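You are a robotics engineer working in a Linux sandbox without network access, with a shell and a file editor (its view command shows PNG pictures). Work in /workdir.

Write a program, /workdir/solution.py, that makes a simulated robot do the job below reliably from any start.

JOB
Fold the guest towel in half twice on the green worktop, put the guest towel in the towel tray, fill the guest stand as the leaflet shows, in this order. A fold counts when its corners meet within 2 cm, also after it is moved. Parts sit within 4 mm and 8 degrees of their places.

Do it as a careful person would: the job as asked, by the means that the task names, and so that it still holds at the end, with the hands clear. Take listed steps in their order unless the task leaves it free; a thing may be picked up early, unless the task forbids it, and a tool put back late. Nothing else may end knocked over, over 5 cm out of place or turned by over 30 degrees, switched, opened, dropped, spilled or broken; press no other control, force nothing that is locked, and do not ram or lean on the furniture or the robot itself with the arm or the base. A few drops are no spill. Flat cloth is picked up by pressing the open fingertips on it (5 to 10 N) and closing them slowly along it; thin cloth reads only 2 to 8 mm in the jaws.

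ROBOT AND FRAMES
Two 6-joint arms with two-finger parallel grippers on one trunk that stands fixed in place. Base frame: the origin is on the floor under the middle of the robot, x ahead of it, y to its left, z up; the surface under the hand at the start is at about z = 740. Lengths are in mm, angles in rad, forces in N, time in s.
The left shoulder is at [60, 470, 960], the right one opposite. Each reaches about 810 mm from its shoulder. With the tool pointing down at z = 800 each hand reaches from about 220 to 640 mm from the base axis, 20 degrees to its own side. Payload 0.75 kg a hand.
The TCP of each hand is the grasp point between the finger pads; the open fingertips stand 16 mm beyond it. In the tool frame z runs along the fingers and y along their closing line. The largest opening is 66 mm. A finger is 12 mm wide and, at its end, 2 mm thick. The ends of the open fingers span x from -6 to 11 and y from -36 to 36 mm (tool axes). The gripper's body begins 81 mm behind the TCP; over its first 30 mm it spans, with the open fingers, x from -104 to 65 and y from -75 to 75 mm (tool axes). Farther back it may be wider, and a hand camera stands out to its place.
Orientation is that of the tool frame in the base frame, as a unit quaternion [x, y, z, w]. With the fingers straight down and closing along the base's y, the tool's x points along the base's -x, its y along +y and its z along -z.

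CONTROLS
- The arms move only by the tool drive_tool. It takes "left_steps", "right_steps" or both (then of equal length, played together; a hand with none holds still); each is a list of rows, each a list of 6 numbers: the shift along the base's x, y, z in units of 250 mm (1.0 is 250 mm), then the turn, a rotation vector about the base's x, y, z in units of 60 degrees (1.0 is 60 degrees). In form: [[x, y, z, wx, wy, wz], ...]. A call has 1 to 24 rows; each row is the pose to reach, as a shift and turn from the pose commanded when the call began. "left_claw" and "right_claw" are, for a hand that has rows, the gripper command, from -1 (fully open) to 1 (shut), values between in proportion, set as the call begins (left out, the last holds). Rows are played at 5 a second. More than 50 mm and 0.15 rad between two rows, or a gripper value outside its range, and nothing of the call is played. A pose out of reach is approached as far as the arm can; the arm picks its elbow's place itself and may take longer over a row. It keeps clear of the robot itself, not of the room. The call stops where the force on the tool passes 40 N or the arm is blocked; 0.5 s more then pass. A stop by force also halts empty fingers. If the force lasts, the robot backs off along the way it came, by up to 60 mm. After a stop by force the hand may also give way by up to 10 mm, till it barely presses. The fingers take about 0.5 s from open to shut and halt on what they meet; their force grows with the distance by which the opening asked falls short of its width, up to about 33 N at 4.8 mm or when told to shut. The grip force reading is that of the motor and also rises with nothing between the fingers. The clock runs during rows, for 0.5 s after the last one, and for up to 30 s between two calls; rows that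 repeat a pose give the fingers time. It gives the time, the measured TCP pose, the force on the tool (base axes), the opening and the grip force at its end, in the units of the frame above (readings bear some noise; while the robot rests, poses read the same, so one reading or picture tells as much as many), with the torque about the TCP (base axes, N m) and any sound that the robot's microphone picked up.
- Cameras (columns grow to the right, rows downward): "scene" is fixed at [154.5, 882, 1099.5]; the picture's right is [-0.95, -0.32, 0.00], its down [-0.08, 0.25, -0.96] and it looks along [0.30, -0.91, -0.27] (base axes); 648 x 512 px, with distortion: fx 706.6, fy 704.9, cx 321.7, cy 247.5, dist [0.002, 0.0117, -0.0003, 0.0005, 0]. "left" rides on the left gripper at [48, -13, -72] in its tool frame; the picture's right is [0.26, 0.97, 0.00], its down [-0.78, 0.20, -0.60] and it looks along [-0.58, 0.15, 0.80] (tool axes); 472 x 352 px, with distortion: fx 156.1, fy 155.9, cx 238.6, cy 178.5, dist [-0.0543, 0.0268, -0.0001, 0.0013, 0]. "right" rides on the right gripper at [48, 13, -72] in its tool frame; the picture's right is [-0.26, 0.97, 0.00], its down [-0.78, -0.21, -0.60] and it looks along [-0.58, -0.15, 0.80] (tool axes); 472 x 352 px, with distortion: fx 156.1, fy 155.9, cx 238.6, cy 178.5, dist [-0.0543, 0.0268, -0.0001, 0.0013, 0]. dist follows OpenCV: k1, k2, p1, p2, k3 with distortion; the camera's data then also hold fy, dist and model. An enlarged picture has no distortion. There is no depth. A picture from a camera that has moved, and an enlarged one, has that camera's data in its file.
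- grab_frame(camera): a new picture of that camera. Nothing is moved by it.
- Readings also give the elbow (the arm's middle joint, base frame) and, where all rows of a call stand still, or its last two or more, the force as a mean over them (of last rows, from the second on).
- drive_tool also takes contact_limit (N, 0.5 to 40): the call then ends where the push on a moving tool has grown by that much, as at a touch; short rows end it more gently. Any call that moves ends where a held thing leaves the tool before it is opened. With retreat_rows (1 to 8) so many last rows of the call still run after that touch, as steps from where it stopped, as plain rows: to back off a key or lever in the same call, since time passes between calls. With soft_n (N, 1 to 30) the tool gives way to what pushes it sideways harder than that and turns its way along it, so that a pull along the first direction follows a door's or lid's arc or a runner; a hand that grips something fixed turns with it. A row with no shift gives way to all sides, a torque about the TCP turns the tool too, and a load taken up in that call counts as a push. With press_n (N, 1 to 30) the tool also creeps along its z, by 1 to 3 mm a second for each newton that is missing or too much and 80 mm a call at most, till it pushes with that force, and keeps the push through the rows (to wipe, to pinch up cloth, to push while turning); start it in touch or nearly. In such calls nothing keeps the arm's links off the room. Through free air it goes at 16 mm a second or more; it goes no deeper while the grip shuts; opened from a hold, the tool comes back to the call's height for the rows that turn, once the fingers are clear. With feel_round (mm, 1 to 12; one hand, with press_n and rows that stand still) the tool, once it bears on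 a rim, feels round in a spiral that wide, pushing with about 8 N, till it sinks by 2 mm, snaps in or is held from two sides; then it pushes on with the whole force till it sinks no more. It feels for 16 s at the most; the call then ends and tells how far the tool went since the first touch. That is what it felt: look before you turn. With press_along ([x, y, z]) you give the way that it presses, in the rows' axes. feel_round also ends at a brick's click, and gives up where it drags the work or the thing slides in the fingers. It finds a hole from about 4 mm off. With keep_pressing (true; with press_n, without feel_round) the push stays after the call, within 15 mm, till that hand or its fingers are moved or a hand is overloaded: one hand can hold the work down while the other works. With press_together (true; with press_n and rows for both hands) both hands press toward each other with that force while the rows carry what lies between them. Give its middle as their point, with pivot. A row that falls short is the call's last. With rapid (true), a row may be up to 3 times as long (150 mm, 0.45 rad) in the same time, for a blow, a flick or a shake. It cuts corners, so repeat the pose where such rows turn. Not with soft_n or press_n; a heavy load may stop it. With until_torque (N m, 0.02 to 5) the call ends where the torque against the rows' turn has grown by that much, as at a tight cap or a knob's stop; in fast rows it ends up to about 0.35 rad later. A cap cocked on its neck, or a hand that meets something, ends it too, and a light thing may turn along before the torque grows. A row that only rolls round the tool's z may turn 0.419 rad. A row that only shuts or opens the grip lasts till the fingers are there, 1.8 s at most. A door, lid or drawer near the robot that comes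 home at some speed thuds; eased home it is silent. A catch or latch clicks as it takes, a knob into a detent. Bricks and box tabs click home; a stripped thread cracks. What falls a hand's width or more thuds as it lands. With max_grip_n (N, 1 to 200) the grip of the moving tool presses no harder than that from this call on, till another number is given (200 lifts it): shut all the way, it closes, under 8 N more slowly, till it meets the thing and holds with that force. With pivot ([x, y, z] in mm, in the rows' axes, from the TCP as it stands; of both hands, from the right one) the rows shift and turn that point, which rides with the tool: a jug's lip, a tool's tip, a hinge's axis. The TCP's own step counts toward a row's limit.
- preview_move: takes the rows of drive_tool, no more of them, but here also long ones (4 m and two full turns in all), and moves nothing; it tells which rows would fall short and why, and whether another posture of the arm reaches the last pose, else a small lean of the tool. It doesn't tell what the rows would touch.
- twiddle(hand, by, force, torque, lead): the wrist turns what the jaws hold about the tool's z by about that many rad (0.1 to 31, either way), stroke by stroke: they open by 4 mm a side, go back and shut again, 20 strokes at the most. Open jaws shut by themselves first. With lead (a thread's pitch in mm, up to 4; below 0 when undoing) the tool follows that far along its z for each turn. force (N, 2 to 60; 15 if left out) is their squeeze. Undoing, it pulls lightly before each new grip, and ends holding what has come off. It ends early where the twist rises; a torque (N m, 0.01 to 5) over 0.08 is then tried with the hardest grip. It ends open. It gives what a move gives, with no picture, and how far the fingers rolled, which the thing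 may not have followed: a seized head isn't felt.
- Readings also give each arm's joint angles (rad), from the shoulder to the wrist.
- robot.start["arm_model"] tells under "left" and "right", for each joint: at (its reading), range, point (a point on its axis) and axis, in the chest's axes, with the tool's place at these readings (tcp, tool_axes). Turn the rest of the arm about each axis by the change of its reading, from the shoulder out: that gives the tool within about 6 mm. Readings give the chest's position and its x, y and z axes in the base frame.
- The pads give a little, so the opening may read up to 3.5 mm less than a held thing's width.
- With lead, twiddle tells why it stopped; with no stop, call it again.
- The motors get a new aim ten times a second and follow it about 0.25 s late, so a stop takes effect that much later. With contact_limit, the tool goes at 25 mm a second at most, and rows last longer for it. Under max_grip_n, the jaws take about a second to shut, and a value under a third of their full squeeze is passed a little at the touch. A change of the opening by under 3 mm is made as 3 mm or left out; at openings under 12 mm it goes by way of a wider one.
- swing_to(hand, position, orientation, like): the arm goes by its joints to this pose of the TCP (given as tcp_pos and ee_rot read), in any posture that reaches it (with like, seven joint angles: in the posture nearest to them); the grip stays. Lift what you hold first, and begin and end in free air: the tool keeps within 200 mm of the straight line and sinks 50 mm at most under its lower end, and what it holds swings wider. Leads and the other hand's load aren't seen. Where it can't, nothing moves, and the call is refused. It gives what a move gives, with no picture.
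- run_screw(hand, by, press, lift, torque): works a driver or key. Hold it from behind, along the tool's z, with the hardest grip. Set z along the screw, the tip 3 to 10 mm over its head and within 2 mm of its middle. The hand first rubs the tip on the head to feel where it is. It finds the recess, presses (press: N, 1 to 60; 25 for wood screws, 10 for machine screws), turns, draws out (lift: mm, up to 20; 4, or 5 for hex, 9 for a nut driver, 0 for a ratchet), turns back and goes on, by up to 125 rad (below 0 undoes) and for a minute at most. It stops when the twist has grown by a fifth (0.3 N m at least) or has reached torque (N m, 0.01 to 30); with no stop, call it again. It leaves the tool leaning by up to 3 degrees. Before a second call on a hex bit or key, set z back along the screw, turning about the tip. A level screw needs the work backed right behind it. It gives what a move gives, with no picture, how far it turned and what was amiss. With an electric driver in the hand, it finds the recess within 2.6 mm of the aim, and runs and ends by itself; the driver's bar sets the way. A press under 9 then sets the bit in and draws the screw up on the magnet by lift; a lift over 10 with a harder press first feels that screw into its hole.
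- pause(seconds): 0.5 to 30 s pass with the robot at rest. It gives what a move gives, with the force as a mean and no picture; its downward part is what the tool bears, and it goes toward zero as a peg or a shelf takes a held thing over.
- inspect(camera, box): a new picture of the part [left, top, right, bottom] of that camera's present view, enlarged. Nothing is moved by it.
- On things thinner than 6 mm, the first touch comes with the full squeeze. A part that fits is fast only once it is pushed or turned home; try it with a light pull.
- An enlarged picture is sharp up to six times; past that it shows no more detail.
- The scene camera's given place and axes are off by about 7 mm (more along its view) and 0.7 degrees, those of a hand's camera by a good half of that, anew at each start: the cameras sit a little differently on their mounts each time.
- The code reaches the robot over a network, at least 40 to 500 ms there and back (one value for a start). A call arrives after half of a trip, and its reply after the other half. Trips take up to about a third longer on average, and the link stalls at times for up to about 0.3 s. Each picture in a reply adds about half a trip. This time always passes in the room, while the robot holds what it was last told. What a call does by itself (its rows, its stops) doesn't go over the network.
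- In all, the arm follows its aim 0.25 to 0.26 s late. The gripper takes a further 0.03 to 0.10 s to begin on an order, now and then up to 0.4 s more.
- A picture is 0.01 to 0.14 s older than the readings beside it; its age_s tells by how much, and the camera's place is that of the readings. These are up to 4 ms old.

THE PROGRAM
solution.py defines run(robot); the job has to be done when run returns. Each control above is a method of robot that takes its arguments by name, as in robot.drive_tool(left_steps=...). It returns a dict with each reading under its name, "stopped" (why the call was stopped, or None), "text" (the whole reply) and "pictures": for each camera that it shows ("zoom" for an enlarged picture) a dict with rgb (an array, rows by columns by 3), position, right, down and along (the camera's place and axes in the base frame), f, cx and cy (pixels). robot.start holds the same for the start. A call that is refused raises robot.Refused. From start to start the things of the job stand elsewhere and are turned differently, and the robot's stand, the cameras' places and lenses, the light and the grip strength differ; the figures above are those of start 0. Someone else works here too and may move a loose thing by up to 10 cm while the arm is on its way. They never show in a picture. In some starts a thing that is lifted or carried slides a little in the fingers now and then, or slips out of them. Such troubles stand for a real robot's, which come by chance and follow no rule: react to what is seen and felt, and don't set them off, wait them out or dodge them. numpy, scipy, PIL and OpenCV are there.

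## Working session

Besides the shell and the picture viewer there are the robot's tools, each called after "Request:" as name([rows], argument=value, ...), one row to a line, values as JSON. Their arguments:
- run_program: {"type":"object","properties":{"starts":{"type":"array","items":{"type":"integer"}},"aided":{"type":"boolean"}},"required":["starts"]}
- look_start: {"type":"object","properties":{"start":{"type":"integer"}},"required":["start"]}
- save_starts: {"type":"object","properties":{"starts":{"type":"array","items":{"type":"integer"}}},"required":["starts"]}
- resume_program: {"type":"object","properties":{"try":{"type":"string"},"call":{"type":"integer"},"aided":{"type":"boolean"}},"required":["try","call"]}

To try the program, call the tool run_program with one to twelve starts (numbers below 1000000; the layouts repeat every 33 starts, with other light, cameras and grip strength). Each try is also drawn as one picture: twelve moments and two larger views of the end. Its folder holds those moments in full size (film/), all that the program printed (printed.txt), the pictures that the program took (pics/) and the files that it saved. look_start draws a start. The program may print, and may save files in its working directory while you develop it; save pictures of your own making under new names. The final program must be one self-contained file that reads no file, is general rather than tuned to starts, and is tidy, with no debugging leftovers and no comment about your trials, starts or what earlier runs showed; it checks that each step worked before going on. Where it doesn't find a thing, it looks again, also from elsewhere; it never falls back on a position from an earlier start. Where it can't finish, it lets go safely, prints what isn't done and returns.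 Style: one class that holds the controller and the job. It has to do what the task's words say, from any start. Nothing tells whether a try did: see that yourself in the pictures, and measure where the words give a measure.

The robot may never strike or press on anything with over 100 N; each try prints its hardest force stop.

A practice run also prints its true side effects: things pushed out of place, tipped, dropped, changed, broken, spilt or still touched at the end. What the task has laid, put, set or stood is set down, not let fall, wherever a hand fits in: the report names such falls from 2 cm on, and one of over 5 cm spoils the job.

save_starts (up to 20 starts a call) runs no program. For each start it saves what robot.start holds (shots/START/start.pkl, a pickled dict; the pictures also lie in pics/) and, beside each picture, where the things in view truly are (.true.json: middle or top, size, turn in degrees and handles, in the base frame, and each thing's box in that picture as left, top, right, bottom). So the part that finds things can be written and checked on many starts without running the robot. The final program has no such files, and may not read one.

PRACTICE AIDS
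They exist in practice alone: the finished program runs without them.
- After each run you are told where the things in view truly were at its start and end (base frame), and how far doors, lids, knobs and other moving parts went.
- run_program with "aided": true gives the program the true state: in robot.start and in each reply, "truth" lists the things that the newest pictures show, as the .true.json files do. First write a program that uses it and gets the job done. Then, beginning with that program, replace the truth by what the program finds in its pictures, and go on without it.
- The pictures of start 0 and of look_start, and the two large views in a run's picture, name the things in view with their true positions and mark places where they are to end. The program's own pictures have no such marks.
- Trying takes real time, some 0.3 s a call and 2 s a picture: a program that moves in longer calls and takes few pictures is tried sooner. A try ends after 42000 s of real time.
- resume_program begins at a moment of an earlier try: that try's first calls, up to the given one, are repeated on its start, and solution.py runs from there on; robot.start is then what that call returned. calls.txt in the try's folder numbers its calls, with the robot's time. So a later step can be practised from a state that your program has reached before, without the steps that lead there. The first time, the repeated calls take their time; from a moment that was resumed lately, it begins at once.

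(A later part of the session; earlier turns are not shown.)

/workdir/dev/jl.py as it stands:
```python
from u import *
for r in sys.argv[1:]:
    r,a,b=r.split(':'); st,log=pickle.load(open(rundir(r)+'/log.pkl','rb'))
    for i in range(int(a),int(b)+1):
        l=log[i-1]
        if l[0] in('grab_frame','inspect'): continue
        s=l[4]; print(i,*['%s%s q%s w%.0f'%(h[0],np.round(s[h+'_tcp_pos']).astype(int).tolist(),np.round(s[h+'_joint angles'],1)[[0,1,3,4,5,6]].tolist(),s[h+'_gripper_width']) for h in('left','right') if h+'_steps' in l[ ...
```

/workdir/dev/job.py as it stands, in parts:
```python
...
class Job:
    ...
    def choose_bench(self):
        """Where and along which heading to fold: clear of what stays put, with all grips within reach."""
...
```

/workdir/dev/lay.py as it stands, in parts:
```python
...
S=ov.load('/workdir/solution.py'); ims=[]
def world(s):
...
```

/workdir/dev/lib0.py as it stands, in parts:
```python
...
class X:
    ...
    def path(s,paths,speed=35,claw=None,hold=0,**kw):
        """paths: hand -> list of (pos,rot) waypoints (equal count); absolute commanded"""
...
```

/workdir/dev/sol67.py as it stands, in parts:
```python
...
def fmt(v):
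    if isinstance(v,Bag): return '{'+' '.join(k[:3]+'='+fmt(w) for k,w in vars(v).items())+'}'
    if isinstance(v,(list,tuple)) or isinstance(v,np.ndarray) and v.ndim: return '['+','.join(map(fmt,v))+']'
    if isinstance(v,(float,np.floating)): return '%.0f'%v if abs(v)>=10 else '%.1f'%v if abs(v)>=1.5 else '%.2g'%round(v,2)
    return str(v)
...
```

```bash
cd /workdir; cat src/00_head.py src/10_motion.py src/70_job.py src/90_run.py; cat dev/final.sh dev/build.sh
```

```text
"""Folds the guest towel twice, lays it in the tray and fills the guest stand."""
import re
from types import SimpleNamespace as Bag

import cv2
import numpy as np
from scipy import ndimage
from scipy.spatial.transform import Rotation

Trouble = RuntimeError         # a step that didn't work and may be tried again

HANDS = ("left", "right")
SIDES = {"left": 1, "right": -1}
OTHER = {"left": "right", "right": "left"}
UP = np.array([0.0, 0.0, 1.0])
TABLE = 740.0                  # height of the worktop
CLOTH = TABLE + 4.0            # height of the towel lying flat

# The towel, and how it is handled
LONG, SHORT = 400.0, 280.0
HALVED, QUARTERED = (201.0, 301.0), (204.0, 145.0)  # its outline from above, folded once and twice
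TRAY_INSIDE = (101.0, 131.0)   # half the tray's inner size
TOWEL_TRIES = 5
INSET = 22.0                   # from a corner to where the fingers take a hem
HANGERS = {hand: np.array([385.0, 80.0 * side, 1385.0]) for hand, side in SIDES.items()}  # where it is let hang

# The arm
JOINTS = [0, 1, 3, 4, 5, 6]    # the readings that belong to real joints
HAND_LENGTH = 200.0            # wrist to TCP
ARM_LENGTH = 606.0             # shoulder to wrist, stretched
ARM_REACH = 582.0              # the part of that which is used
TIP = 16.0                     # fingertips beyond the TCP
OPEN = 66.0
JOINT_PLAY = np.array([2.0, 19.0, 6.0, 2.2, 1.5, 1.5]) / 1000
TILTS = np.arange(0, 0.8, 0.11)  # leans with which a part may be held
STEEP = np.array([0.62, 0.7])  # leans with which a fallen part is taken, to be stood up
ASIDE = (0, 1.2, 1.6, 1.9, 2.3, 2.7, 3.0, 3.3, 3.6, 3.9)  # how far from the aim a part is tried, one time after the other
PART_GRIP, FULL_GRIP = 22, 200
BEAM_FRONT, BEAM_TOP = 178.0, 872.0  # the robot's low crossbeam, with a margin

# How far the readings may be from the truth. For an arm: joint offsets, sag of shoulder, elbow and wrist,
# shift and turn of the hand, shift of the base. For the scene camera: shift and turn.
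ARM_DOUBT = np.r_[.012, .02, .03, .03, .05, .04, .015, .015, .03, 2.5, 1.5, 1.5, .007, .007, .007, 2, 2, 2]
SCENE_DOUBT = np.r_[6, 6, 6, .009, .009, .009]
CAMERA_SLOTS = {"left": np.arange(18), "right": np.arange(18, 36), "scene": np.arange(36, 42)}

# Colours, as stretches of (log red/green, log blue/green) measured from the worktop's green
COLOURS = {
    "green": ((-.04, -.04), (.01, .01)), "pale": ((.14, .17), (.18, -.01)), "lime": ((-.02, -.24), (-.1, -.5)),
    "teal": ((-.35, .14), (-1.1, .14)), "blue": ((-.05, .45), (-.55, .78)), "purple": ((.32, .45), (.6, .85)),
    "red": ((.75, .04), (1.4, -.08)), "orange": ((.56, -.1), (.85, -.6)), "wood": ((.36, -.28), (.55, -.85)),
    "yellow": ((.28, -.6), (.42, -1.8)),
}
LABEL = {name: i for i, name in enumerate([*COLOURS, "dark", "hidden"])}

# The view from above: its corner, its cells and their size
MAP_CORNER, MAP_SHAPE, CELL = np.array([90.0, -900.0]), (400, 840), 2.0
MAP_POINTS = np.indices(MAP_SHAPE).transpose(1, 2, 0) * CELL + MAP_CORNER

# Where the left and the right hand look from: place, yaw and tilt
SURVEY = [
    (((410, 370, 980), 0.3, 0.45), ((370, -90, 990), 0.7, 0.35)),
    (((340, 90, 980), -0.7, 0.35), ((440, -400, 980), -0.2, 0.5)),
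    (((320, 220, 970), -0.1, 0.0), ((320, -170, 970), 0.2, 0.0)),
]
FURTHER_LOOKS = [
    (((300, 520, 950), 0.3, 0.0), ((500, -130, 930), 0.9, 0.45)),
    (((500, 150, 930), -0.6, 0.4), ((300, -500, 960), -0.3, 0.0)),
    (((480, 430, 930), -0.5, 0.3), ((290, -30, 930), 0.4, 0.1)),
]


def unit(v):
    v = np.asarray(v, float)
    return v / (np.linalg.norm(v, axis=-1, keepdims=True) + 1e-12)


def length(v):
    return np.linalg.norm(v, axis=-1)


def turn(rotvec):
    return cv2.Rodrigues(np.asarray(rotvec, float))[0]


def rotvec(matrix):
    return Rotation.from_matrix(matrix).as_rotvec()


def heading(angle):
    return np.array([np.cos(angle), np.sin(angle), 0.0])


def bearing(v):
    return np.arctan2(v[1], v[0])


def wrap(angle, period=2 * np.pi):
    return (angle + period / 2) % period - period / 2


def at(xy, z):
    return np.array([xy[0], xy[1], z], float)


def tool_axes(yaw, tilt=0.0, toward=None):
    """Fingers down, camera facing `yaw`, then leaned by `tilt` toward a heading."""
    toward = yaw if toward is None else toward
    return turn(heading(toward - np.pi / 2) * tilt) @ turn(UP * yaw) @ np.diag([-1.0, 1.0, -1.0])


def ring(z, radius, half=(0, 0), middle=(0, 0)):
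    """A level circle, or with `half` a rectangle with rounded corners."""
    angles = (np.arange(32) + 0.5) * np.pi / 16
    spokes = np.c_[np.cos(angles), np.sin(angles)]
    return np.c_[middle + spokes * radius + np.sign(spokes) * half, np.full(32, float(z))]


def solid(low, high, radius, half=(0, 0), top_radius=None, rounding=0.0):
    """Points whose hull is an upright cylinder, cone or box, its lower and upper edges rounded."""
    steps = np.unique(np.array([(0.08, 0.62), (0.62, 0.08)]) * rounding, axis=0)
    return np.vstack([ring(low + rise, radius - inset, half) for rise, inset in steps]
                     + [ring(high - drop, (top_radius or radius) - inset, half) for drop, inset in steps[::-1]])


def project(view, points):
    seen = (points - view.pos) @ view.rot.T
    return seen[..., :2] / np.maximum(seen[..., 2:], 5.0) * view.focal + view.centre


def on_level(view, pixels, z):
    """Where the rays through these pixels meet the height z."""
    flat = (np.asarray(pixels, float) - view.centre) / view.focal
    rays = np.concatenate([flat, np.ones_like(flat[..., :1])], -1) @ view.rot
    return view.pos + rays * (z - view.pos[2]) / np.minimum(rays[..., 2:], -1e-3)


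def to_cells(points):
    return (np.asarray(points)[..., :2] - MAP_CORNER) / CELL


def from_cells(cells):
    return np.asarray(cells) * CELL + MAP_CORNER


def sample(image, pixels, smooth=False, outside=0):
    pixels = np.asarray(pixels, np.float32)
    return cv2.remap(image, pixels, None, cv2.INTER_LINEAR if smooth else cv2.INTER_NEAREST,
                     borderMode=cv2.BORDER_CONSTANT, borderValue=outside)


def paint(shape, outlines):
    """A mask of the convex hulls of these sets of (column, row) points."""
    mask = np.zeros(shape, np.uint8)
    for points in outlines:
        hull = cv2.convexHull(np.round(np.clip(points, -4000, 4000) * 8).astype(np.int32))
        cv2.fillConvexPoly(mask, hull, 1, shift=3)
    return mask > 0


def grow(mask, cells):
    return cv2.distanceTransform((~mask).astype(np.uint8), cv2.DIST_L2, 5) <= cells


def largest(mask):
    patches, _ = ndimage.label(mask)
    return mask & (patches == np.argmax(np.r_[0, np.bincount(patches.ravel())[1:]]))


def box_points(xs, ys, zs):
    return np.stack(np.meshgrid(xs, ys, zs), -1).reshape(-1, 3)


FINGER_POINTS = 84


def hand_shape(opening):
    """Points on the fingers, the rail, the camera and the block opposite it, in the tool frame."""
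    across, outside, depth = box_points((-1, 0, 1), (0, 1), np.arange(0, 80, 13.0)).T
    finger = np.c_[across * (6 + 0.36 * depth), opening / 2 + outside * (2.5 + 0.37 * depth), TIP - depth]
    return np.vstack([finger, finger * [1, -1, 1], box_points((-32, 0, 32), np.linspace(-76, 76, 9), -81),
                      box_points((42, 65), (-28, 0, 28), (-60, -85)), box_points((-65, -90, -115), (-27, 0, 27), -92)])


def miniature(colour, x, *blends):
    return dict(colours=[colour], trim=["pale", "dark"], blends=list(blends), glossy=True,
                pieces=[solid(0, 58, 13, rounding=2.6), solid(55, 75, 10.1, rounding=1.4)],
                seat=("stand", x, 39.3, POCKET_FLOOR), pinch=(45, 14))


# The stand's pockets, in its own frame (x to the right, y to the back), and the things on the worktop. The parts
# are listed in the leaflet's order, each with its seat (on what, and where) and its pinch (how high on the part
# and how far up the fingers).
POCKET_FLOOR, STAND_TOP = 8.0, 22.0
POCKETS = [ring(20.4, 13.8, middle=(x, 39.3)) for x in (-78, -26, 26, 78)] + [
    ring(20.4, 25.1, middle=(-68, -27)), ring(20.4, 22.1, middle=(72, -27)), ring(20.4, 3, (14.4, 24.4), (4.3, -27))]
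THINGS = {
    "stand": dict(colours=["wood"], pieces=[solid(0.4, STAND_TOP, 0.5, (103.1, 62.1))], pockets=POCKETS, turns=True,
                  load=["blue", "yellow", "red", "purple", "lime", "pale", "teal", "dark"]),
    "tray": dict(colours=["pale"], pieces=[solid(2.6, 25, 12, (90, 120), 15)], turns=True, load=["orange"]),
    "blue miniature": miniature("blue", -78, "teal"),
    "yellow miniature": miniature("yellow", -26, "wood"),
    "red miniature": miniature("red", 26, "orange"),
    "purple miniature": miniature("purple", 78),
    "soap": dict(colours=["lime"], pieces=[solid(0, 28, 4.6, (11.4, 21.4), rounding=4.6)], turns=True,
                 seat=("stand", 4.3, -27, POCKET_FLOOR), pinch=(24, 5)),
    "tumbler": dict(colours=["pale", "dark"], pieces=[solid(0, 71.6, 23.1, top_radius=25.3)],
                    seat=("stand", -68, -27, POCKET_FLOOR), pinch=(56, 12)),
    "cotton pot": dict(colours=["pale"], trim=["dark"], pieces=[solid(0.2, 41.7, 20.9, top_radius=21.3)],
                       seat=("stand", 72, -27, POCKET_FLOOR), pinch=(31, 9)),
    "tumbler cover": dict(colours=["teal"], pieces=[solid(0.3, 13.7, 28.1, top_radius=28.3)],
                          seat=("tumbler", 0, 0, 62.0), pinch=(9, 4.5)),
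    "pot lid": dict(colours=["dark"], trim=["pale"], pieces=[solid(0, 13.7, 23.8)],
                    seat=("cotton pot", 0, 0, 32.0), pinch=(9, 4.5)),
}
PARTS = [name for name, form in THINGS.items() if "seat" in form]




class Job:
    def __init__(self, robot):
        self.robot = robot
        self.state = robot.start
        self.arms = {hand: self.read_arm(hand) for hand in HANDS}
        self.things = {}
        for i, (name, form) in enumerate(THINGS.items()):
            form = {"trim": [], "blends": [], "load": [], "pockets": [], "glossy": False, **form}
            self.things[name] = Bag(name=name, slots=42 + 3 * i + np.arange(3), base=TABLE, moves=0,
                                    known=False, seated=False, upset=False, **form)
            self.set_shape(self.things[name], lying=False)
        self.held = {}
        # One estimate for the errors of the readings and the places (x, y, turn) of the things
        doubt = np.r_[ARM_DOUBT, ARM_DOUBT, SCENE_DOUBT, np.ones(3 * len(THINGS))]
        self.estimate, self.spread = np.zeros(len(doubt)), np.diag(doubt ** 2)
        self.green = {}
        self.ground = self.bench = None

    # ------------------------------------------------------------------ kinematics

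    def read_arm(self, hand):
        model = self.robot.start["arm_model"][hand]
        chest = np.array(self.robot.start["chest position"])
        points = np.array(model["point"])[JOINTS] + chest
        return Bag(zero=np.array(model["at"])[JOINTS], points=points, shoulder=points[1],
                   axes=unit(np.array(model["axis"])[JOINTS]), limits=np.array(model["range"])[JOINTS],
                   tcp=np.array(model["tcp"]) + chest, tool=turn(rotvec(np.array(model["tool_axes"]).T)),
                   lag=np.zeros(6), mount=np.zeros(3), looked_from=None, unreached=[])

    def chain(self, hand, q):
        """Pose of the TCP at these joint angles, and its Jacobian."""
        arm = self.arms[hand]
        rot, shift = np.eye(3), np.zeros(3)
        axes, points = np.empty((6, 3)), np.empty((6, 3))
        for i in range(6):
            axes[i], points[i] = rot @ arm.axes[i], rot @ arm.points[i] + shift
            rot = rot @ turn(arm.axes[i] * (q[i] - arm.zero[i]))
            shift = points[i] - rot @ arm.points[i]
        tcp = rot @ arm.tcp + shift
        return tcp, rot @ arm.tool, np.vstack([np.cross(axes, tcp - points).T, axes.T])

    def solve(self, hand, pos, rot, q, chain):
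        q = np.array(q, float)
        for _ in range(25):
            p, r, jac = chain(hand, q)
            scale = np.array([1, 1, 1, 200, 200, 200.0])
            miss = np.r_[pos - p, rotvec(rot @ r.T)] * scale
            if length(miss) < 0.02:
                break
            jac = jac * scale[:, None]
            step = np.linalg.solve(jac.T @ jac + 25 * np.eye(6), jac.T @ miss)
            q += step * min(1.0, 0.3 / np.abs(step).max())
            q[2] = max(q[2], 0.5)
        return q

    def joints(self, hand):
        """The joint readings, sharpened with the finer reading of the TCP."""
        rot = Rotation.from_quat(self.state[hand + "_ee_rot"]).as_matrix()
        q = np.array(self.state[hand + "_joint angles"])[JOINTS]
        p, r, jac = self.chain(hand, q)
        miss = np.array(self.state[hand + "_tcp_pos"]) - p
        return q + jac[:3].T @ np.linalg.solve(jac[:3] @ jac[:3].T + 400 * np.eye(3), miss)

    @staticmethod
    def error_model(rot, jac):
        """The shift and turn of the hand for each of the arm's errors."""
        hinges = jac[:, [1, 2, 4]]
        load = (hinges[2] - 100 * np.cross(hinges[3:].T, rot[:, 2])[:, 2]) / [400, 300, 100]
        return np.hstack([jac, hinges * load, np.kron(np.eye(2), rot), np.eye(6)[:, :3]])

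    def true_chain(self, hand, q):
        pos, rot, jac = self.chain(hand, q)
        error = self.error_model(rot, jac) @ self.estimate[CAMERA_SLOTS[hand]]
        return pos + error[:3], turn(error[3:]) @ rot, jac

    def pose(self, hand):
        return self.true_chain(hand, self.joints(hand))[:2]

    def width(self, hand):
        return self.state[hand + "_gripper_width"]

    def stretch(self, hand, pos, rot):
        return length(pos - HAND_LENGTH * rot[..., 2] - self.arms[hand].shoulder)

    def reaches(self, hand, pos, rot, most=ARM_REACH):
        """Whether the arm gets to these poses, clear of its own shoulder and of the crossbeam."""
        arm = pos - HAND_LENGTH * rot[..., 2] - self.arms[hand].shoulder
        points = pos[..., None, :] + hand_shape(OPEN)[FINGER_POINTS:] @ np.swapaxes(rot, -1, -2)
        able = (length(arm) <= most) & (length(arm[..., :2]) >= 160) & (pos[..., 0] > BEAM_FRONT + 25)
        for failed_pos, failed_rot in self.arms[hand].unreached:
            able &= (length(pos - failed_pos) > 25) | (np.abs(rot - failed_rot).max((-1, -2)) > 0.3)
        return able & ((points[..., 0] > BEAM_FRONT) | (points[..., 2] > BEAM_TOP)).all(-1)

    def wrist_bend(self, hand, pos, rot):
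        """How far the tool points below the forearm's line. Near zero the wrist can't steer."""
        arm = pos - HAND_LENGTH * rot[..., 2] - self.arms[hand].shoulder
        slope = np.arcsin(unit(arm)[..., 2]) - np.arccos(np.minimum(length(arm) / ARM_LENGTH, 1))
        return slope - np.arctan2(rot[..., 2, 2], (rot[..., :2, 2] * unit(arm[..., :2])).sum(-1))

    def outward(self, hand, pos):
        return bearing(pos[:2] - self.arms[hand].shoulder[:2])

    # ------------------------------------------------------------------ motion

    def call(self, control, **arguments):
        try:
            reply = getattr(self.robot, control)(**arguments)
        except self.robot.Refused as refusal:
            raise Trouble(f"{control} was refused: {refusal}") from refusal
        if "clock" in reply:
            self.state = reply
        return reply

    def plan_rows(self, paths, pace):
        """Poses along the waypoints, as many for each hand, at most `pace` mm apart."""
        here = {hand: self.pose(hand) for hand in paths}
        rows = {hand: [] for hand in paths}
        for stage in zip(*paths.values()):
            legs = {}
            for hand, (pos, rot) in zip(paths, stage):
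                rot = here[hand][1] if rot is None else rot
                legs[hand] = (*here[hand], pos - here[hand][0], rotvec(rot @ here[hand][1].T))
                here[hand] = (pos, rot)
            count = max(max(length(leg[2]) / pace, length(leg[3]) / 0.11) for leg in legs.values())
            count = max(1, int(np.ceil(count - 0.05)))
            for hand, (pos, rot, shift, spin) in legs.items():
                rows[hand] += [(pos + shift * k / count, turn(spin * k / count) @ rot) for k in range(1, count + 1)]
        return rows

    def commands(self, hand, poses):
        """Rows for these poses, each joint led by the slack that its friction eats."""
        arm = self.arms[hand]
        q = turned_at = self.joints(hand)
        lag = arm.lag.copy()
        base_pos, base_rot, _ = self.chain(hand, q + lag)
        rows, lags = [], []
        for pos, rot in poses:
            q = self.solve(hand, pos, rot, q, self.true_chain)
            play = JOINT_PLAY.copy()
            play[1] *= 0.3 + 0.7 * length((pos - 140 * rot[:, 2] - arm.shoulder)[:2]) / 480
            moved = np.abs(q - turned_at) > 0.0012
            lag = np.where(moved, np.sign(q - turned_at) * play, lag)
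            turned_at = np.where(moved, q, turned_at)
            p, r, _ = self.chain(hand, q + lag)
            rows.append(np.r_[(p - base_pos) / 250, rotvec(r @ base_rot.T) / np.radians(60)])
            lags.append(lag)
        return np.array(rows), lags

    def follow(self, paths, pace=30.0, hold=0, grip=None, **options):
        """Moves one or both hands through true poses."""
        paths = self.plan_rows(paths, pace)
        poses, shorts = {hand: rows + rows[-1:] * hold for hand, rows in paths.items()}, 0
        while True:
            planned = {hand: self.commands(hand, rows[:20]) for hand, rows in poses.items()}
            steps = np.stack([np.vstack([np.zeros(6), rows]) for rows, _ in planned.values()])
            gaps = np.diff(steps, axis=1)
            parts = np.ceil(np.maximum(length(gaps[..., :3]) * 250 / 48, length(gaps[..., 3:]) * np.radians(60) / 0.14)
                            .max(0) + 1e-6).astype(int)
            used = max(1, int((np.cumsum(parts) <= 24).sum()))
            arguments = dict(options)
            for hand, rows in zip(planned, steps):
                rows = [rows[i] + (rows[i + 1] - rows[i]) * (k + 1) / parts[i] for i in range(used) for k in range(parts[i])]
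                arguments[hand + "_steps"] = np.round(rows[:24], 5).tolist()
                if grip and hand in grip:
                    arguments[hand + "_claw"] = float(np.clip(1 - 2 * grip[hand] / OPEN, -1, 1))
            reply = self.call("drive_tool", **arguments)
            short = re.search(r"out of reach.*?row (\d+).*?short by ([\d.]+) mm.*", reply["text"])
            if short:
                used, shorts = min(used, int((np.cumsum(parts) < int(short[1])).sum()) + 1), shorts + 1
            for hand in planned:
                self.arms[hand].lag = np.zeros(6) if reply["stopped"] or short else planned[hand][1][used - 1]
            poses = {hand: rows[used:] for hand, rows in poses.items()}
            if reply["stopped"]:
                raise Trouble(reply["stopped"])
            if short and (float(short[2]) > (30 if poses[hand] else 15) or shorts > 10):
                if len(paths) == 1:
                    self.arms[hand].unreached.append(paths[hand][-1])
                raise Trouble("a pose is out of reach")
            if not poses[hand]:
                return

    def move(self, hand, *waypoints, rot=None, grip=None, **options):
        self.follow({hand: [(np.array(p, float), rot) for p in waypoints]},
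                    grip=None if grip is None else {hand: grip}, **options)

    def route(self, hand, pos, rot, height):
        """Waypoints up to a height, across and down to a pose, round the shoulder and within the wrist's roll."""
        start, start_rot = self.pose(hand)
        ends = [(at(start, max(start[2], height)), start_rot), (at(pos, max(pos[2], height)), rot)]
        middle = (ends[0][0] + ends[1][0]) / 2
        middle[0] = max(middle[0], min(320, middle[0] + 0.3 * length(start - pos)))
        yaws, tilts = [], []
        for p, r in ends:
            yaws.append(wrap(bearing(r[:, 1] + np.cross(UP, -r[:, 0])) - np.pi / 2 - self.outward(hand, p)))
            tilts.append(np.arccos(-r[2, 2]))
        if abs(yaws[0] - yaws[1]) > 1.2:
            half_way = tool_axes(self.outward(hand, middle) + np.mean(yaws), np.mean(tilts))
        else:
            half_way = turn(rotvec(rot @ start_rot.T) / 2) @ start_rot
        stages = [(ends[0], height - start[2] > 3), ((middle, half_way), length(start - pos) > 60 or abs(yaws[0] - yaws[1]) > 1.2),
                  (ends[1], height - pos[2] > 3), ((pos, rot), True)]
        return [self.within_reach(hand, *stage) for stage, needed in stages if needed]

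    def within_reach(self, hand, pos, rot):
        """The pose, leaned outward about the TCP as far as the arm needs. High up it keeps more in reserve."""
        axis, most = np.cross(heading(self.outward(hand, pos)), UP), ARM_REACH + np.interp(pos[2], (1100, 1300), (8, -15))
        for lean in np.arange(0, 1.3, 0.03):
            if self.stretch(hand, pos, turn(axis * lean) @ rot) <= most:
                break
        return pos, turn(axis * lean) @ rot

    def travel(self, goals, height=TABLE + 130, hold=2, **options):
        height = max([height] + [TABLE + 105 + held.thing.pinch[0] for held in self.held.values()])
        routes = {hand: self.route(hand, *goal, height) for hand, goal in goals.items()}
        count = max(map(len, routes.values()))
        self.follow({hand: way + way[-1:] * (count - len(way)) for hand, way in routes.items()},
                    **{"pace": 45, "hold": hold, **options})

    def rest(self, *hands):
        """Takes the hands out of the way, each to its own side."""
        goals = {hand: (np.array([290, 430 * SIDES[hand], 1000.0]), tool_axes(0, 0.1)) for hand in hands}
        for hand in hands:
            if self.joints(hand)[4] < 0 or self.joints(hand)[2] < 0.25:
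                self.unwind(hand)
        goals = {hand: goal for hand, goal in goals.items() if length(goal[0] - self.pose(hand)[0]) > 25}
        if goals:
            self.travel(goals, grip={hand: OPEN for hand in goals if hand not in self.held})

    def unwind(self, hand):
        """Swings an arm that is stretched out, or whose wrist has flipped over, back into its usual posture."""
        if self.pose(hand)[0][2] < TABLE + 150:
            self.call("drive_tool", **{hand + "_steps": [[0, 0, 0.1 * row, 0, 0, 0] for row in range(1, 6)]})
        self.call("swing_to", hand=hand, position=[300, 400 * SIDES[hand], 1080], orientation=[0, 1, 0, 0],
                  like=[0.2, -0.4, 0, 2.0, 0, 1.4, 0.2])
        self.arms[hand].lag = np.zeros(6)

    def nudged(self, hand, pos, rot, beyond):
        """A pose close to a nearby one that spares the big joints small moves, in which they would stick and jump.

        The wrist makes up for them, so that the point `beyond` mm under the TCP still gets to its place.
        """
        q = self.joints(hand)
        here, here_rot, jac = self.true_chain(hand, q)
        spin, lever, scale = rotvec(rot @ here_rot.T), -beyond * UP, np.array([1, 1, 0.3, 35, 35, 35])
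        miss = np.r_[pos - here + np.cross(spin, lever), spin] * scale
        jac = np.vstack([jac[:3] + np.cross(jac[3:].T, lever).T, jac[3:]]) * scale[:, None]
        step = np.linalg.lstsq(jac, miss, 1e-3)[0]
        going_on = step[1] * self.arms[hand].lag[1] > 0
        free = np.abs(step) >= [0.006, 0.0015 if going_on else 0.005, 0.012, 0, 0, 0]
        step[:] = 0
        step[free] = np.linalg.lstsq(jac[:, free], miss, 1e-3)[0]
        return self.true_chain(hand, q + step)[:2]

    def settle(self, goals, within=1.0, tries=3, beyond=TIP, **options):
        """Corrects until the point `beyond` mm under each TCP rests where these poses would have it."""
        for _ in range(tries):
            off = {}
            for hand, (pos, rot) in goals.items():
                here, here_rot = self.pose(hand)
                spin = rotvec(rot @ here_rot.T)
                if length((pos - here - np.cross(spin, beyond * UP)) * [1, 1, 0.4]) > within or length(spin) > 0.05:
                    off[hand] = [self.nudged(hand, pos, rot, beyond) if length(spin) < 0.1 else (pos, rot)]
            if not off:
                return
            self.follow(off, **{"pace": 5, "hold": 1, **options})

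    def stay(self, hands, rows=2, grip=None, shifts=None, **options):
        """A call whose rows stand still, after a small shift at the most: for the fingers, or for pressing."""
        for hand in hands:
            options[hand + "_steps"] = [np.r_[shifts[hand] / 250 if shifts else np.zeros(3), 0, 0, 0].tolist()] * rows
            if grip is not None:
                options[hand + "_claw"] = float(np.clip(1 - 2 * grip / OPEN, -1, 1))
        return self.call("drive_tool", **options)

    # ------------------------------------------------------------------ the job

    def get_ready(self):
        self.calibrate_fingers()
        self.survey()

    def do_towel(self):
        """Opens the towel out, however it lies, folds it twice and lays it in the tray."""
        self.search(self.things["tray"])
        self.bench = self.choose_bench()
        self.clear_bench()
        print("CYCLE {}", fmt(self.bench))  # DEBUG
        self.stow(self.second_fold(self.first_fold(self.open_out())))

    def fill_stand(self):
        """Seats the parts in the leaflet's order, then looks whether they are all still there."""
        parts = [self.things[name] for name in PARTS]
        for thing in parts:
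            self.seat_part(thing)
        stand = self.place_of(self.things["stand"])[0]
        hand = "left" if stand[1] > 0 else "right"
        doubtful = [thing for thing in parts if all(other.seat[0] != thing.name for other in parts)]
        self.rest(OTHER[hand])
        for height, yaw in ((200, 0), (160, 0.7), (160, -0.7)):
            self.travel({hand: self.viewpoint(hand, stand, height, self.outward(hand, stand) + yaw)}, grip={hand: OPEN})
            view = self.look(hand, ["stand"])
            self.reseat()
            doubtful = [thing for thing in doubtful if thing.name not in view.seen and not self.shows(view, thing)]
            print("FINAL", len(self.robot.log), [thing.name for thing in doubtful])  # DEBUG
            if not doubtful:
                return self.rest(*HANDS)
        for thing in doubtful:
            self.unseat(view, thing)
        raise Trouble(f"the {doubtful[0].name} isn't in its place")

    def free_hands(self):
        """Sets down whatever the hands hold, and takes them out of the way."""
        for held in list(self.held.values()):
            self.bring(held.thing, lambda: True, lambda: self.plan_detour(held.thing))
        self.let_towel_down()
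        self.rest(*HANDS)

    def persist(self, step, tries):
        """Whether a step could be done. After each mishap it starts over, with free hands and a fresh look round."""
        for attempt in range(tries):
            try:
                if attempt:
                    self.free_hands()
                    self.survey()
                step()
                return True
            except Trouble as trouble:
                print("TROUBLE", len(self.robot.log), end=" ")  # DEBUG
                print("Mishap:", trouble)
        return False

    def run(self):
        steps = [(self.get_ready, 3, "finding the things"),
                 (self.do_towel, TOWEL_TRIES, "folding the towel and putting it in the tray"),
                 (self.fill_stand, 3, "filling the stand")]
        while steps and self.persist(*steps[0][:2]):
            steps.pop(0)
        if steps:
            self.persist(self.free_hands, 3)
        print("Not done: " + "; ".join(name for _, _, name in steps) if steps else "The job is done.")


def run(robot):
    Job(robot).run()
#!/bin/bash
cd /workdir; cat src/[0-9]*.py | grep -v '# DEBUG$' > solution.py; python3 -c "import ast;ast.parse(open('/workdir/solution.py').read())"; grep -n 'note(\|debug\|fitted\|robot.log' solution.py
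#!/bin/bash
# build.sh experiment.py [replay upto]
cd /workdir; cat src/[0-8]*.py > dev/job.py
( cat src/[0-8]*.py; echo; echo; cat dev/tl.py dev/$1; echo "
def run(robot):
    import sys; sys.path.insert(0,'/workdir/dev'); import h
    h.harness(robot,exp,${2:+'$2'}${2:+,}$3)" ) > solution.py
python3 -c "import ast;ast.parse(open('/workdir/solution.py').read())"
```

```bash
cd /workdir/dev; python3 jl.py 67_54:236:260 | cut -c1-220; cat tl.py; cat j1.py; cat snap.py | head -70
```

```text
236 r[402, -26, 764] q[0.9, 0.8, 1.5, -0.1, 0.5, -0.1] w4  
237 r[398, -33, 788] q[0.9, 0.7, 1.5, -0.0, 0.6, -0.1] w4  
241 l[395, -36, 1051] q[0.9, 0.5, 1.0, 0.3, 1.0, 1.4] w2 r[476, -190, 995] q[0.4, 0.6, 1.0, 0.5, 1.7, -2.0] w4  
242 l[385, -90, 1216] q[1.1, 0.3, 1.2, -0.4, 0.3, 3.0] w2 r[493, -213, 1092] q[0.3, 0.6, 0.7, 0.8, 1.9, -2.1] w4  ['(row 13: joint 6 at its end (1 is at the shoulder); short by 16.0 mm and 0.14 rad)']
243 l[384, -90, 1219] q[1.1, 0.3, 1.2, -0.4, 0.3, 3.0] w2 r[492, -213, 1093] q[0.3, 0.6, 0.7, 0.8, 1.9, -2.1] w4  ['(row 1: joint 6 at its end (1 is at the shoulder); short by 10.0 mm and 0.07 rad)']
244 l[384, -90, 1219] q[1.1, 0.3, 1.2, -0.4, 0.3, 3.0] w2 r[491, -212, 1090] q[0.3, 0.6, 0.7, 0.8, 1.9, -2.1] w4  ['(row 1: joint 6 at its end (1 is at the shoulder); short by 21.0 mm and 0.122 rad)']
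245 l[384, -90, 1221] q[1.1, 0.3, 1.2, -0.4, 0.3, 3.1] w2 r[489, -213, 1094] q[0.3, 0.6, 0.7, 0.8, 1.9, -2.1] w4  ['(row 1: joint 6 at its end (1 is at the shoulder); short by 20.0 mm and 0.122 rad)']
246 l[386, -91, 1183] q[1.1, 0.3, 1.2, -0.3, 0.3, 3.1] w2 r[484, -214, 1070] q[0.3, 0.5, 0.9, 0.7, 1.8, -2.2] w4  ['(row 2: joint 6 at its end (1 is at the shoulder); short by 14.0 mm and 0.035 rad)']
247 l[387, -91, 1149] q[1.1, 0.4, 1.2, -0.3, 0.4, 3.1] w2 r[486, -214, 1053] q[0.3, 0.6, 0.9, 0.7, 1.8, -2.2] w4  ['(row 2: joint 6 at its end (1 is at the shoulder); short by 19.0 mm and 0.052 rad)']
248 l[387, -91, 1128] q[1.1, 0.4, 1.2, -0.3, 0.4, 3.1] w2 r[490, -212, 1018] q[0.3, 0.6, 1.0, 0.6, 1.7, -2.2] w4  ['(row 1: joint 6 at its end (1 is at the shoulder); short by 23.0 mm and 0.052 rad)']
249 l[386, -90, 1105] q[1.1, 0.4, 1.2, -0.3, 0.4, 3.1] w2 r[489, -211, 1005] q[0.3, 0.6, 1.0, 0.6, 1.7, -2.2] w4  ['(row 1: joint 6 at its end (1 is at the shoulder); short by 25.0 mm and 0.07 rad)']
250 l[384, -90, 1081] q[1.1, 0.4, 1.2, -0.2, 0.4, 3.1] w2 r[489, -212, 997] q[0.3, 0.6, 1.1, 0.6, 1.6, -2.2] w4  ['(row 2: joint 6 at its end (1 is at the shoulder); short by 25.0 mm and 0.07 rad)']
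251 l[382, -89, 1054] q[1.1, 0.4, 1.2, -0.2, 0.5, 3.1] w2 r[487, -212, 983] q[0.3, 0.6, 1.1, 0.6, 1.6, -2.2] w4  ['(row 2: joint 6 at its end (1 is at the shoulder); short by 25.0 mm and 0.07 rad)']
252 l[382, -88, 1041] q[1.1, 0.5, 1.2, -0.2, 0.5, 3.1] w2 r[488, -211, 958] q[0.3, 0.6, 1.1, 0.5, 1.6, -2.2] w4  ['(row 1: joint 6 at its end (1 is at the shoulder); short by 29.0 mm and 0.087 rad)']
253 l[382, -88, 1025] q[1.1, 0.5, 1.2, -0.2, 0.5, 3.1] w2 r[489, -212, 946] q[0.3, 0.6, 1.1, 0.5, 1.6, -2.2] w4  ['(row 1: joint 6 at its end (1 is at the shoulder); short by 9.0 mm and 0.035 rad)']
254 l[383, -88, 1005] q[1.1, 0.5, 1.2, -0.1, 0.6, 3.1] w2 r[489, -212, 932] q[0.3, 0.6, 1.1, 0.5, 1.5, -2.2] w4  ['(row 1: joint 6 at its end (1 is at the shoulder); short by 10.0 mm and 0.035 rad)']
255 l[382, -88, 984] q[1.1, 0.6, 1.2, -0.1, 0.6, 3.1] w2 r[488, -212, 917] q[0.4, 0.7, 1.2, 0.5, 1.5, -2.2] w4  ['(row 1: joint 6 at its end (1 is at the shoulder); short by 12.0 mm and 0.035 rad)']
256 l[381, -88, 962] q[1.1, 0.6, 1.2, -0.1, 0.6, 3.1] w2 r[487, -212, 901] q[0.4, 0.7, 1.2, 0.5, 1.5, -2.2] w4  ['(row 1: joint 6 at its end (1 is at the shoulder); short by 12.0 mm and 0.035 rad)']
257 l[381, -88, 961] q[1.1, 0.6, 1.2, -0.1, 0.7, 3.1] w66 r[487, -212, 897] q[0.4, 0.7, 1.2, 0.5, 1.5, -2.2] w66  
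258 l[314, 273, 989] q[0.8, -0.1, 1.9, -0.2, 1.3, 1.4] w66 r[352, -361, 970] q[0.3, -0.2, 2.1, 0.2, 1.1, -0.6] w66  
259 l[286, 425, 1000] q[0.2, -0.4, 2.2, 0.0, 1.3, 0.2] w66 r[291, -427, 1004] q[0.2, -0.5, 2.2, 0.0, 1.3, 0.2] w66  
def truth(x,name):
    import h as H
    return x.truths.get(H.NAME.get(name,name),{})
def C(j): return j.F(j.robot.corners())
def intool(j,h,r=90):
    return {k:((c-j.pose(h)[0])@j.pose(h)[1]).round(0).tolist() for k,c in enumerate(C(j)) if length(c-j.pose(h)[0])<r}
def snap(j,tag,P=(380,-150,850),r=260,cams=()):
    x=j.robot; x.szoom(np.array(P),r)
    for c in cams: x.grab_frame(camera=c)
    print(x.tag(),tag,C(j).round(0).astype(int).tolist(),'L',j.pose('left')[0].round(0),j.width('left'),'R',j.pose('right')[0].round(0),j.width('right'))
def begin(x):
    import h as H
    j=Job(x); x.job=j; j.calibrate_fingers(); j.survey(); j.F=H.frame(j); return j
def variant():
    import os
    f='/workdir/dev/var.txt'; v=open(f).read().split()
    if os.getcwd().startswith('/workdir/runs'): open(f,'w').write(' '.join(v[1:]+v[:1]))
    print('variant',v[0]); return eval('dict(%s)'%v[0])
def watch(j):
    x=j.robot; rl=j.release; fh=j.fit_held
    def release(h,p):
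        n=j.held[h].thing.name
        try: rl(h,p)
        finally: T=truth(x,n); print('   true',len(x.log),T.get('foot_top_z',[0])[0],T.get('tilt',0))
    def fit(v,h):
        fh(v,h); print('   held',(h.debug[0]*[1,1,1,57,1]).round(1),h.debug[1],'%.2f %.2f'%h.debug[2:4],j.width(v.camera))
    j.release=release; j.fit_held=fit
def fmt(v):
    if isinstance(v,Bag): return '{'+' '.join(k[:3]+'='+fmt(w) for k,w in vars(v).items())+'}'
    if isinstance(v,(list,tuple)) or isinstance(v,np.ndarray) and v.ndim: return '['+','.join(map(fmt,v))+']'
    if isinstance(v,(float,np.floating)): return '%.0f'%v if abs(v)>=10 else '%.1f'%v if abs(v)>=1.5 else '%.2g'%round(v,2)
    return str(v)
def notes(j,V={}):
    x=j.robot; j.V=V
    def note(tag,*a,pic=True):
        if pic:
            x.szoom(j.bench.middle+UP*max(30,(max(j.pose(h)[0][2] for h in HANDS)-740)*0.6),270)
            if tag in('pinched','missed','took','end'): [x.grab_frame(camera=h) for h in HANDS if j.width(h)<30]
        B=lambda p:((np.array(p)-j.bench.middle)@turn(UP*j.bench.way)).round().astype(int)
        if tag in('hover','back'): a=[[None if c is None else B(c)[:2] for c in a[0]]]
        if tag=='tip': c=C(j); a=[a[0]-c[c[:,2].argmin()],max(j.pose(h)[0][2] for h in HANDS)-a[0][2]]
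        s=' '.join(map(fmt,a))
        if 'truth' in x.start and tag not in('pressed','tip'):
            s+=' '+(' '.join(h[0]+fmt(j.width(h))+str(intool(j,h,75)).replace('.0','').replace(' ','') for h in HANDS if j.width(h)<30) if tag in('pinched','missed','took') else 'C'+fmt(B(C(j))))
        print(len(x.log),'t%d'%j.state['clock'],tag,s)
    j.note=note
def exp(x):
    import h as H
    j=Job(x); x.job=j; notes(j); ready=j.get_ready; fill=j.fill_stand
    def get_ready(): ready(); j.F=H.frame(j) if 'truth' in x.start else None
    j.get_ready=get_ready; j.run()
"""snap.py sol run call...: the Job's state just after these calls"""
import sys,importlib.util,io,contextlib,pickle,h,os
def take(sol,run,calls):
    sp=importlib.util.spec_from_file_location('sol',sol); S=importlib.util.module_from_spec(sp); sp.loader.exec_module(S)
    x=h.Proxy(None,run,max(calls)+9); call=S.Job.call; todo=sorted(calls)
    def f(j,c,**k):
        while todo and len(x.log)>=todo[0]:
            pickle.dump(({a:b for a,b in vars(j).items() if a!='robot' and not callable(b)},x.truths),open(f'/workdir/dev/snaps/{run}_{todo.pop(0)}.pkl','wb'))
        if not todo: raise h.EndOfLog
        return call(j,c,**k)
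    S.Job.call=f
    with contextlib.redirect_stdout(io.StringIO()):
        try: S.exp(x)
        except h.EndOfLog: pass
    assert not todo,todo
def load(Job,x,run,call):
    j=Job(x); d,x.truths=pickle.load(open(f'/workdir/dev/snaps/{run}_{call}.pkl','rb'))
    for key in('arms','things'):
        for n,o in d[key].items():
            for a,b in vars(getattr(j,key)[n]).items(): vars(o).setdefault(a,b)
    vars(j).update(d); x.job=j; x.log=list(x.old[:call]); x.state=j.state
    if x.truths: j.F=h.frame(j)
    return j
def offline(run,call,sol='/workdir/solution.py'):
    sp=importlib.util.spec_from_file_location('sol',sol); S=importlib.util.module_from_spec(sp); sp.loader.exec_module(S)
    return load(S.Job,h.Proxy(None,run),run,call),S
if __name__=='__main__': take(sys.argv[1],sys.argv[2],list(map(int,sys.argv[3:])))
```

```bash
cd /workdir; cat src/30_survey.py; cat dev/lay.py | head -60
```

```text
    # ------------------------------------------------------------------ looking round

    def calibrate_fingers(self):
        first = [self.develop(camera, picture) for camera, picture in self.robot.start["pictures"].items()]
        for attempt in range(3):
            sightings = {hand: [] for hand in HANDS}
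            for opening in (OPEN, 16):
                if abs(self.width("left") - opening) > 3:
                    self.stay(HANDS, 2, grip=opening)
                for hand in HANDS:
                    x, y = next(view.centre for view in first if view.camera == hand)
                    sightings[hand].append((self.picture(hand, (x - 82, y - 68, x + 76, y + 50)), self.width(hand)))
            if all([self.find_mount(hand, sightings[hand]) for hand in HANDS]):
                return
            self.follow({hand: [(self.pose(hand)[0] + [35, 0, 10], None)] for hand in HANDS}, hold=2)

    def look_from(self, left, right):
        self.travel({hand: (np.array(pos, float), tool_axes(*angles)) for hand, (pos, *angles) in zip(HANDS, (left, right))},
                    grip={hand: OPEN for hand in HANDS if hand not in self.held})
        return [self.look(hand, THINGS) for hand in HANDS]

    def viewpoint(self, hand, point, height, yaw=None):
        """A pose from which the hand's camera has a point on the worktop well in view."""
        yaw = self.outward(hand, point) if yaw is None else yaw
        for tilt in np.arange(-0.3, 0.9, 0.04):
            pos = at(point, TABLE + height) - heading(yaw) * ((height + 70) * np.tan(tilt + 0.25) - 48)
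            if (tilt > 0 or pos[0] < 270) and self.reaches(hand, pos, tool_axes(yaw, tilt)):
                break
        return pos, tool_axes(yaw, tilt)

    def survey(self):
        """Looks over the worktop from several sides, which also calibrates the arms."""
        self.rest(*HANDS)
        views = [self.look(camera, THINGS) for camera in ("scene", *HANDS)]
        for stations in SURVEY:
            views += self.look_from(*stations)
        for stations in FURTHER_LOOKS:
            if not all(thing.known for thing in self.things.values()):
                views += self.look_from(*stations)
        if not self.things["stand"].known:
            raise Trouble("the stand isn't to be seen")
        self.map_ground(views)

    def search(self, thing):
        for stations in SURVEY[::-1] + FURTHER_LOOKS:
            if not thing.known:
                self.look_from(*stations)
        if not thing.known:
            raise Trouble(f"the {thing.name} isn't to be seen")

    def map_ground(self, views):
        """Maps the worktop, and the heights of what has no model: the towel and the leaning leaflet."""
        green, orange = np.zeros((2, *MAP_SHAPE), bool)
        for view in views:
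            above = self.from_above(self.aim(view))
            near = length(MAP_POINTS - view.pos[:2]) < 2.6 * (view.pos[2] - TABLE)
            green |= ndimage.binary_opening(near & (above == LABEL["green"]), np.ones((5, 5)))
            orange |= near & (above == LABEL["orange"])
        towel = largest(ndimage.binary_opening(orange & ~green, np.ones((7, 7))))
        bare = largest(green | grow(towel | self.footprints(), 6))
        worktop = paint(MAP_SHAPE, [np.argwhere(bare)[:, ::-1]])
        stand = self.place_of(self.things["stand"])[0]
        behind = (MAP_POINTS[..., 0] > stand[0]) & (np.abs(MAP_POINTS[..., 1] - stand[1]) < 400)
        leaflet = np.maximum.accumulate(ndimage.binary_opening(behind & ~bare, np.ones((12, 25))), axis=0)
        self.ground = Bag(margin=ndimage.distance_transform_edt(np.pad(worktop & ~leaflet, 1))[1:-1, 1:-1] * CELL,
                          towel=towel, green=green,
                          leaflet=ndimage.maximum_filter(np.cumsum(leaflet, 0) * 2 * CELL, (13, 15)).clip(0, 270))

    def footprints(self):
        return paint(MAP_SHAPE, [to_cells(self.place_of(thing)[0] + thing.pieces[0] @ self.place_of(thing)[1].T)[:, ::-1]
                                 for thing in self.things.values() if thing.known])

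    def clearance(self, points, skip=()):
        """How far these points are from the things, the leaflet and the towel."""
        cells = tuple(np.moveaxis(np.clip(to_cells(points).astype(int), 0, np.array(MAP_SHAPE) - 1), -1, 0))
        relief = np.maximum(self.ground.leaflet[cells], 0 if "towel" in skip else 14 * self.ground.towel[cells])
        gaps = np.where(relief > 0, 0.5 * (points[..., 2] - TABLE - relief), 999.0)
        for thing in self.things.values():
            if thing.known and thing.name not in skip:
                pos, rot = self.place_of(thing)
                local = np.abs((points - pos) @ rot)
                if thing.turns:
                    beyond = local - thing.size
                else:
                    beyond = np.stack([length(local[..., :2]), local[..., 2]], -1) - thing.size[1:]
                gaps = np.minimum(gaps, length(np.maximum(beyond, 0)) + np.minimum(beyond.max(-1), 0))
        return gaps

    def hand_clearance(self, pos, rot, opening, skip=()):
        points = pos[..., None, :] + hand_shape(opening) @ np.swapaxes(rot, -1, -2)
        return np.minimum(self.clearance(points, skip).min(-1), points[..., FINGER_POINTS:, 2].min(-1) - TABLE - 4)
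"""bench and parking plans on all layouts from the truth"""
import ov,h,u,numpy as np,cv2,sys,pickle,time
S=ov.load('/workdir/solution.py'); ims=[]
def world(s):
    j=S.Job(h.Proxy(None,'29_14')); T=u.truth0(s)
    for n,t in j.things.items():
        tt=T.get(h.NAME.get(n,n))
        if tt: j.assume(t,S.Bag(pos=S.at(tt.get('centre',tt.get('top')),740),yaw=np.radians(tt['yaw'])),1)
    P=lambda p:S.paint(S.MAP_SHAPE,[S.to_cells(p)[:,::-1]])
    w=T.get('green worktop') or dict(top=[602,-197],size=[1320,730],yaw=-90); top=P(u.rect(w['top'],w['size'],w['yaw'],740)); leaf=np.zeros(S.MAP_SHAPE,bool)
    l=T.get('leaflet'); c=l['centre'] if l else np.array(T['guest stand']['centre'])+[200,-100,0]
    leaf=(S.MAP_POINTS[...,0]>c[0]-65)&(abs(S.MAP_POINTS[...,1]-c[1])<150)
    t=T['guest towel']
    j.ground=S.Bag(margin=S.ndimage.distance_transform_edt(np.pad(top&~leaf,1))[1:-1,1:-1]*2,towel=P(np.array(t['corners']+t['own_corners'])),leaflet=S.ndimage.maximum_filter(np.cumsum(leaf,0)*4,(13,15)).clip(0,270))
    return j
if __name__=='__main__':
  for s in range(33):
    j=world(s); t0=time.time(); j.bench=j.choose_bench(); out=[]
    def bring(t,done,choose):
        for k in range(3):
            if done(): return
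            p=choose()
            if p.merit<-10: out.append(t.name+' FAIL'); t.known=False; return
            j.assume(t,p.goal,1); out.append('%s%s%d%s'%(t.name[:3],p.hand[0].upper(),p.merit,'' if p.goal.pos[1]>j.bench.middle[1] else '*'))
    j.bring=bring; j.clear_bench(); print(s,S.fmt(j.bench),' '.join(out),'%.0fs'%(time.time()-t0))
```

```bash
cd /workdir/dev; cat jl.py; grep -h CYCLE ../runs/0{55,56,57,58,59,60,67}_*/out.txt 2>/dev/null | head -0; for d in ../runs/0{55,56,57,58,59,60,67}_*; do [ -f $d/out.txt ] && echo $(basename $d) $(grep -h CYCLE $d/out.txt | head -2 | cut -c9-70); done; cat > /tmp/bw.py <<'E'
import sys; sys.path.insert(0,'/workdir/dev')
import lay
for s in range(33):
    j=lay.world(s); b=j.choose_bench(); print(s, lay.S.fmt(b))
E
python3 /tmp/bw.py
```

```text
from u import *
for r in sys.argv[1:]:
    r,a,b=r.split(':'); st,log=pickle.load(open(rundir(r)+'/log.pkl','rb'))
    for i in range(int(a),int(b)+1):
        l=log[i-1]
        if l[0] in('grab_frame','inspect'): continue
        s=l[4]; print(i,*['%s%s q%s w%.0f'%(h[0],np.round(s[h+'_tcp_pos']).astype(int).tolist(),np.round(s[h+'_joint angles'],1)[[0,1,3,4,5,6]].tolist(),s[h+'_gripper_width']) for h in('left','right') if h+'_steps' in l[1] or l[1].get('hand')==h],(s.get('stopped') or '')[11:60],[t[t.index('(row'):][:90] for t in l[2]['text'].split('\n') if 'out of reach' in t and '(row' in t] or '')
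055_start35 {mid=[484,-68,740] way=0.6 mer=31 roo=63}
055_start36 {mid=[428,-108,740] way=0.5 mer=28 roo=42}
055_start37 {mid=[460,-84,740] way=0.6 mer=32 roo=50} {mid=[460,-84,740] way=0.6 mer=32 roo=50}
055_start45 {mid=[468,-76,740] way=0.6 mer=29 roo=44} {mid=[468,-76,740] way=0.6 mer=29 roo=44}
055_start46 {mid=[500,-52,740] way=0.6 mer=29 roo=62} {mid=[500,-52,740] way=0.6 mer=29 roo=62}
055_start47 {mid=[476,-44,740] way=0.6 mer=27 roo=44} {mid=[476,-44,740] way=0.6 mer=27 roo=44}
056_start2
057_start46
058_start46
059_start46
060_start48 {mid=[428,-68,740] way=0.5 mer=35 roo=67} {mid=[428,-68,740] way=0.5 mer=34 roo=65}
060_start56 {mid=[460,-84,740] way=0.6 mer=34 roo=68} {mid=[460,-84,740] way=0.6 mer=35 roo=70}
060_start58 {mid=[452,-84,740] way=0.6 mer=34 roo=62} {mid=[452,-84,740] way=0.6 mer=34 roo=62}
060_start63 {mid=[420,-84,740] way=0.4 mer=25 roo=32} {mid=[420,-84,740] way=0.4 mer=25 roo=32}
060_start64 {mid=[460,-44,740] way=0.6 mer=32 roo=65} {mid=[460,-44,740] way=0.6 mer=32 roo=66}
060_start78 {mid=[476,-76,740] way=0.6 mer=29 roo=47} {mid=[476,-76,740] way=0.6 mer=29 roo=47}
067_start52 {mid=[436,-140,740] way=0.6 mer=-1.1 roo=8.6} {mid=[436,-140,740] way=0.6 mer=0.55 roo=10}
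067_start54 {mid=[476,-92,740] way=0.9 mer=20 roo=32} {mid=[476,-92,740] way=0.9 mer=20 roo=32}
067_start57 {mid=[460,-68,740] way=0.6 mer=29 roo=41} {mid=[460,-68,740] way=0.6 mer=29 roo=41}
067_start59 {mid=[484,-52,740] way=0.6 mer=31 roo=65} {mid=[484,-52,740] way=0.6 mer=31 roo=65}
067_start62 {mid=[444,-100,740] way=0.6 mer=29 roo=40} {mid=[444,-100,740] way=0.6 mer=29 roo=40}
067_start65 {mid=[460,-92,740] way=0.6 mer=24 roo=30} {mid=[460,-92,740] way=0.6 mer=24 roo=30}
0 {mid=[444,-164,740] way=0.7 mer=5.9 roo=29}
1 {mid=[452,-140,740] way=0.8 mer=9.2 roo=22}
2 {mid=[500,-52,740] way=0.6 mer=29 roo=61}
3 {mid=[436,-116,740] way=0.6 mer=29 roo=46}
4 {mid=[468,-76,740] way=0.6 mer=29 roo=44}
5 {mid=[436,-108,740] way=0.6 mer=31 roo=48}
6 {mid=[420,-92,740] way=0.4 mer=22 roo=28}
7 {mid=[460,-92,740] way=0.6 mer=28 roo=38}
8 {mid=[468,-76,740] way=0.6 mer=32 roo=54}
9 {mid=[468,28,740] way=0.6 mer=24 roo=54}
10 {mid=[500,-100,740] way=0.9 mer=8.4 roo=22}
11 {mid=[436,-132,740] way=0.6 mer=22 roo=40}
12 {mid=[476,-76,740] way=0.6 mer=28 roo=44}
13 {mid=[508,-44,740] way=0.6 mer=27 roo=60}
14 {mid=[484,-44,740] way=0.6 mer=25 roo=40}
15 {mid=[428,-68,740] way=0.5 mer=34 roo=62}
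16 {mid=[436,-36,740] way=0.5 mer=24 roo=34}
17 {mid=[468,-84,740] way=0.6 mer=27 roo=38}
18 {mid=[436,-84,740] way=0.6 mer=-41 roo=-17}
19 {mid=[444,-164,740] way=0.7 mer=7.2 roo=32}
20 {mid=[468,-92,740] way=0.6 mer=24 roo=34}
21 {mid=[484,-92,740] way=0.9 mer=16 roo=27}
22 {mid=[484,-20,740] way=0.9 mer=17 roo=33}
23 {mid=[460,-84,740] way=0.6 mer=33 roo=60}
24 {mid=[476,-76,740] way=0.6 mer=28 roo=41}
25 {mid=[468,-76,740] way=0.6 mer=34 roo=70}
26 {mid=[500,-52,740] way=0.6 mer=29 roo=64}
27 {mid=[444,-76,740] way=0.6 mer=31 roo=43}
28 {mid=[460,-108,740] way=0.9 mer=17 roo=26}
29 {mid=[452,-100,740] way=0.6 mer=26 roo=34}
30 {mid=[428,-76,740] way=0.4 mer=25 roo=31}
31 {mid=[468,-36,740] way=0.6 mer=32 roo=70}
32 {mid=[492,-76,740] way=0.8 mer=18 roo=28}
```

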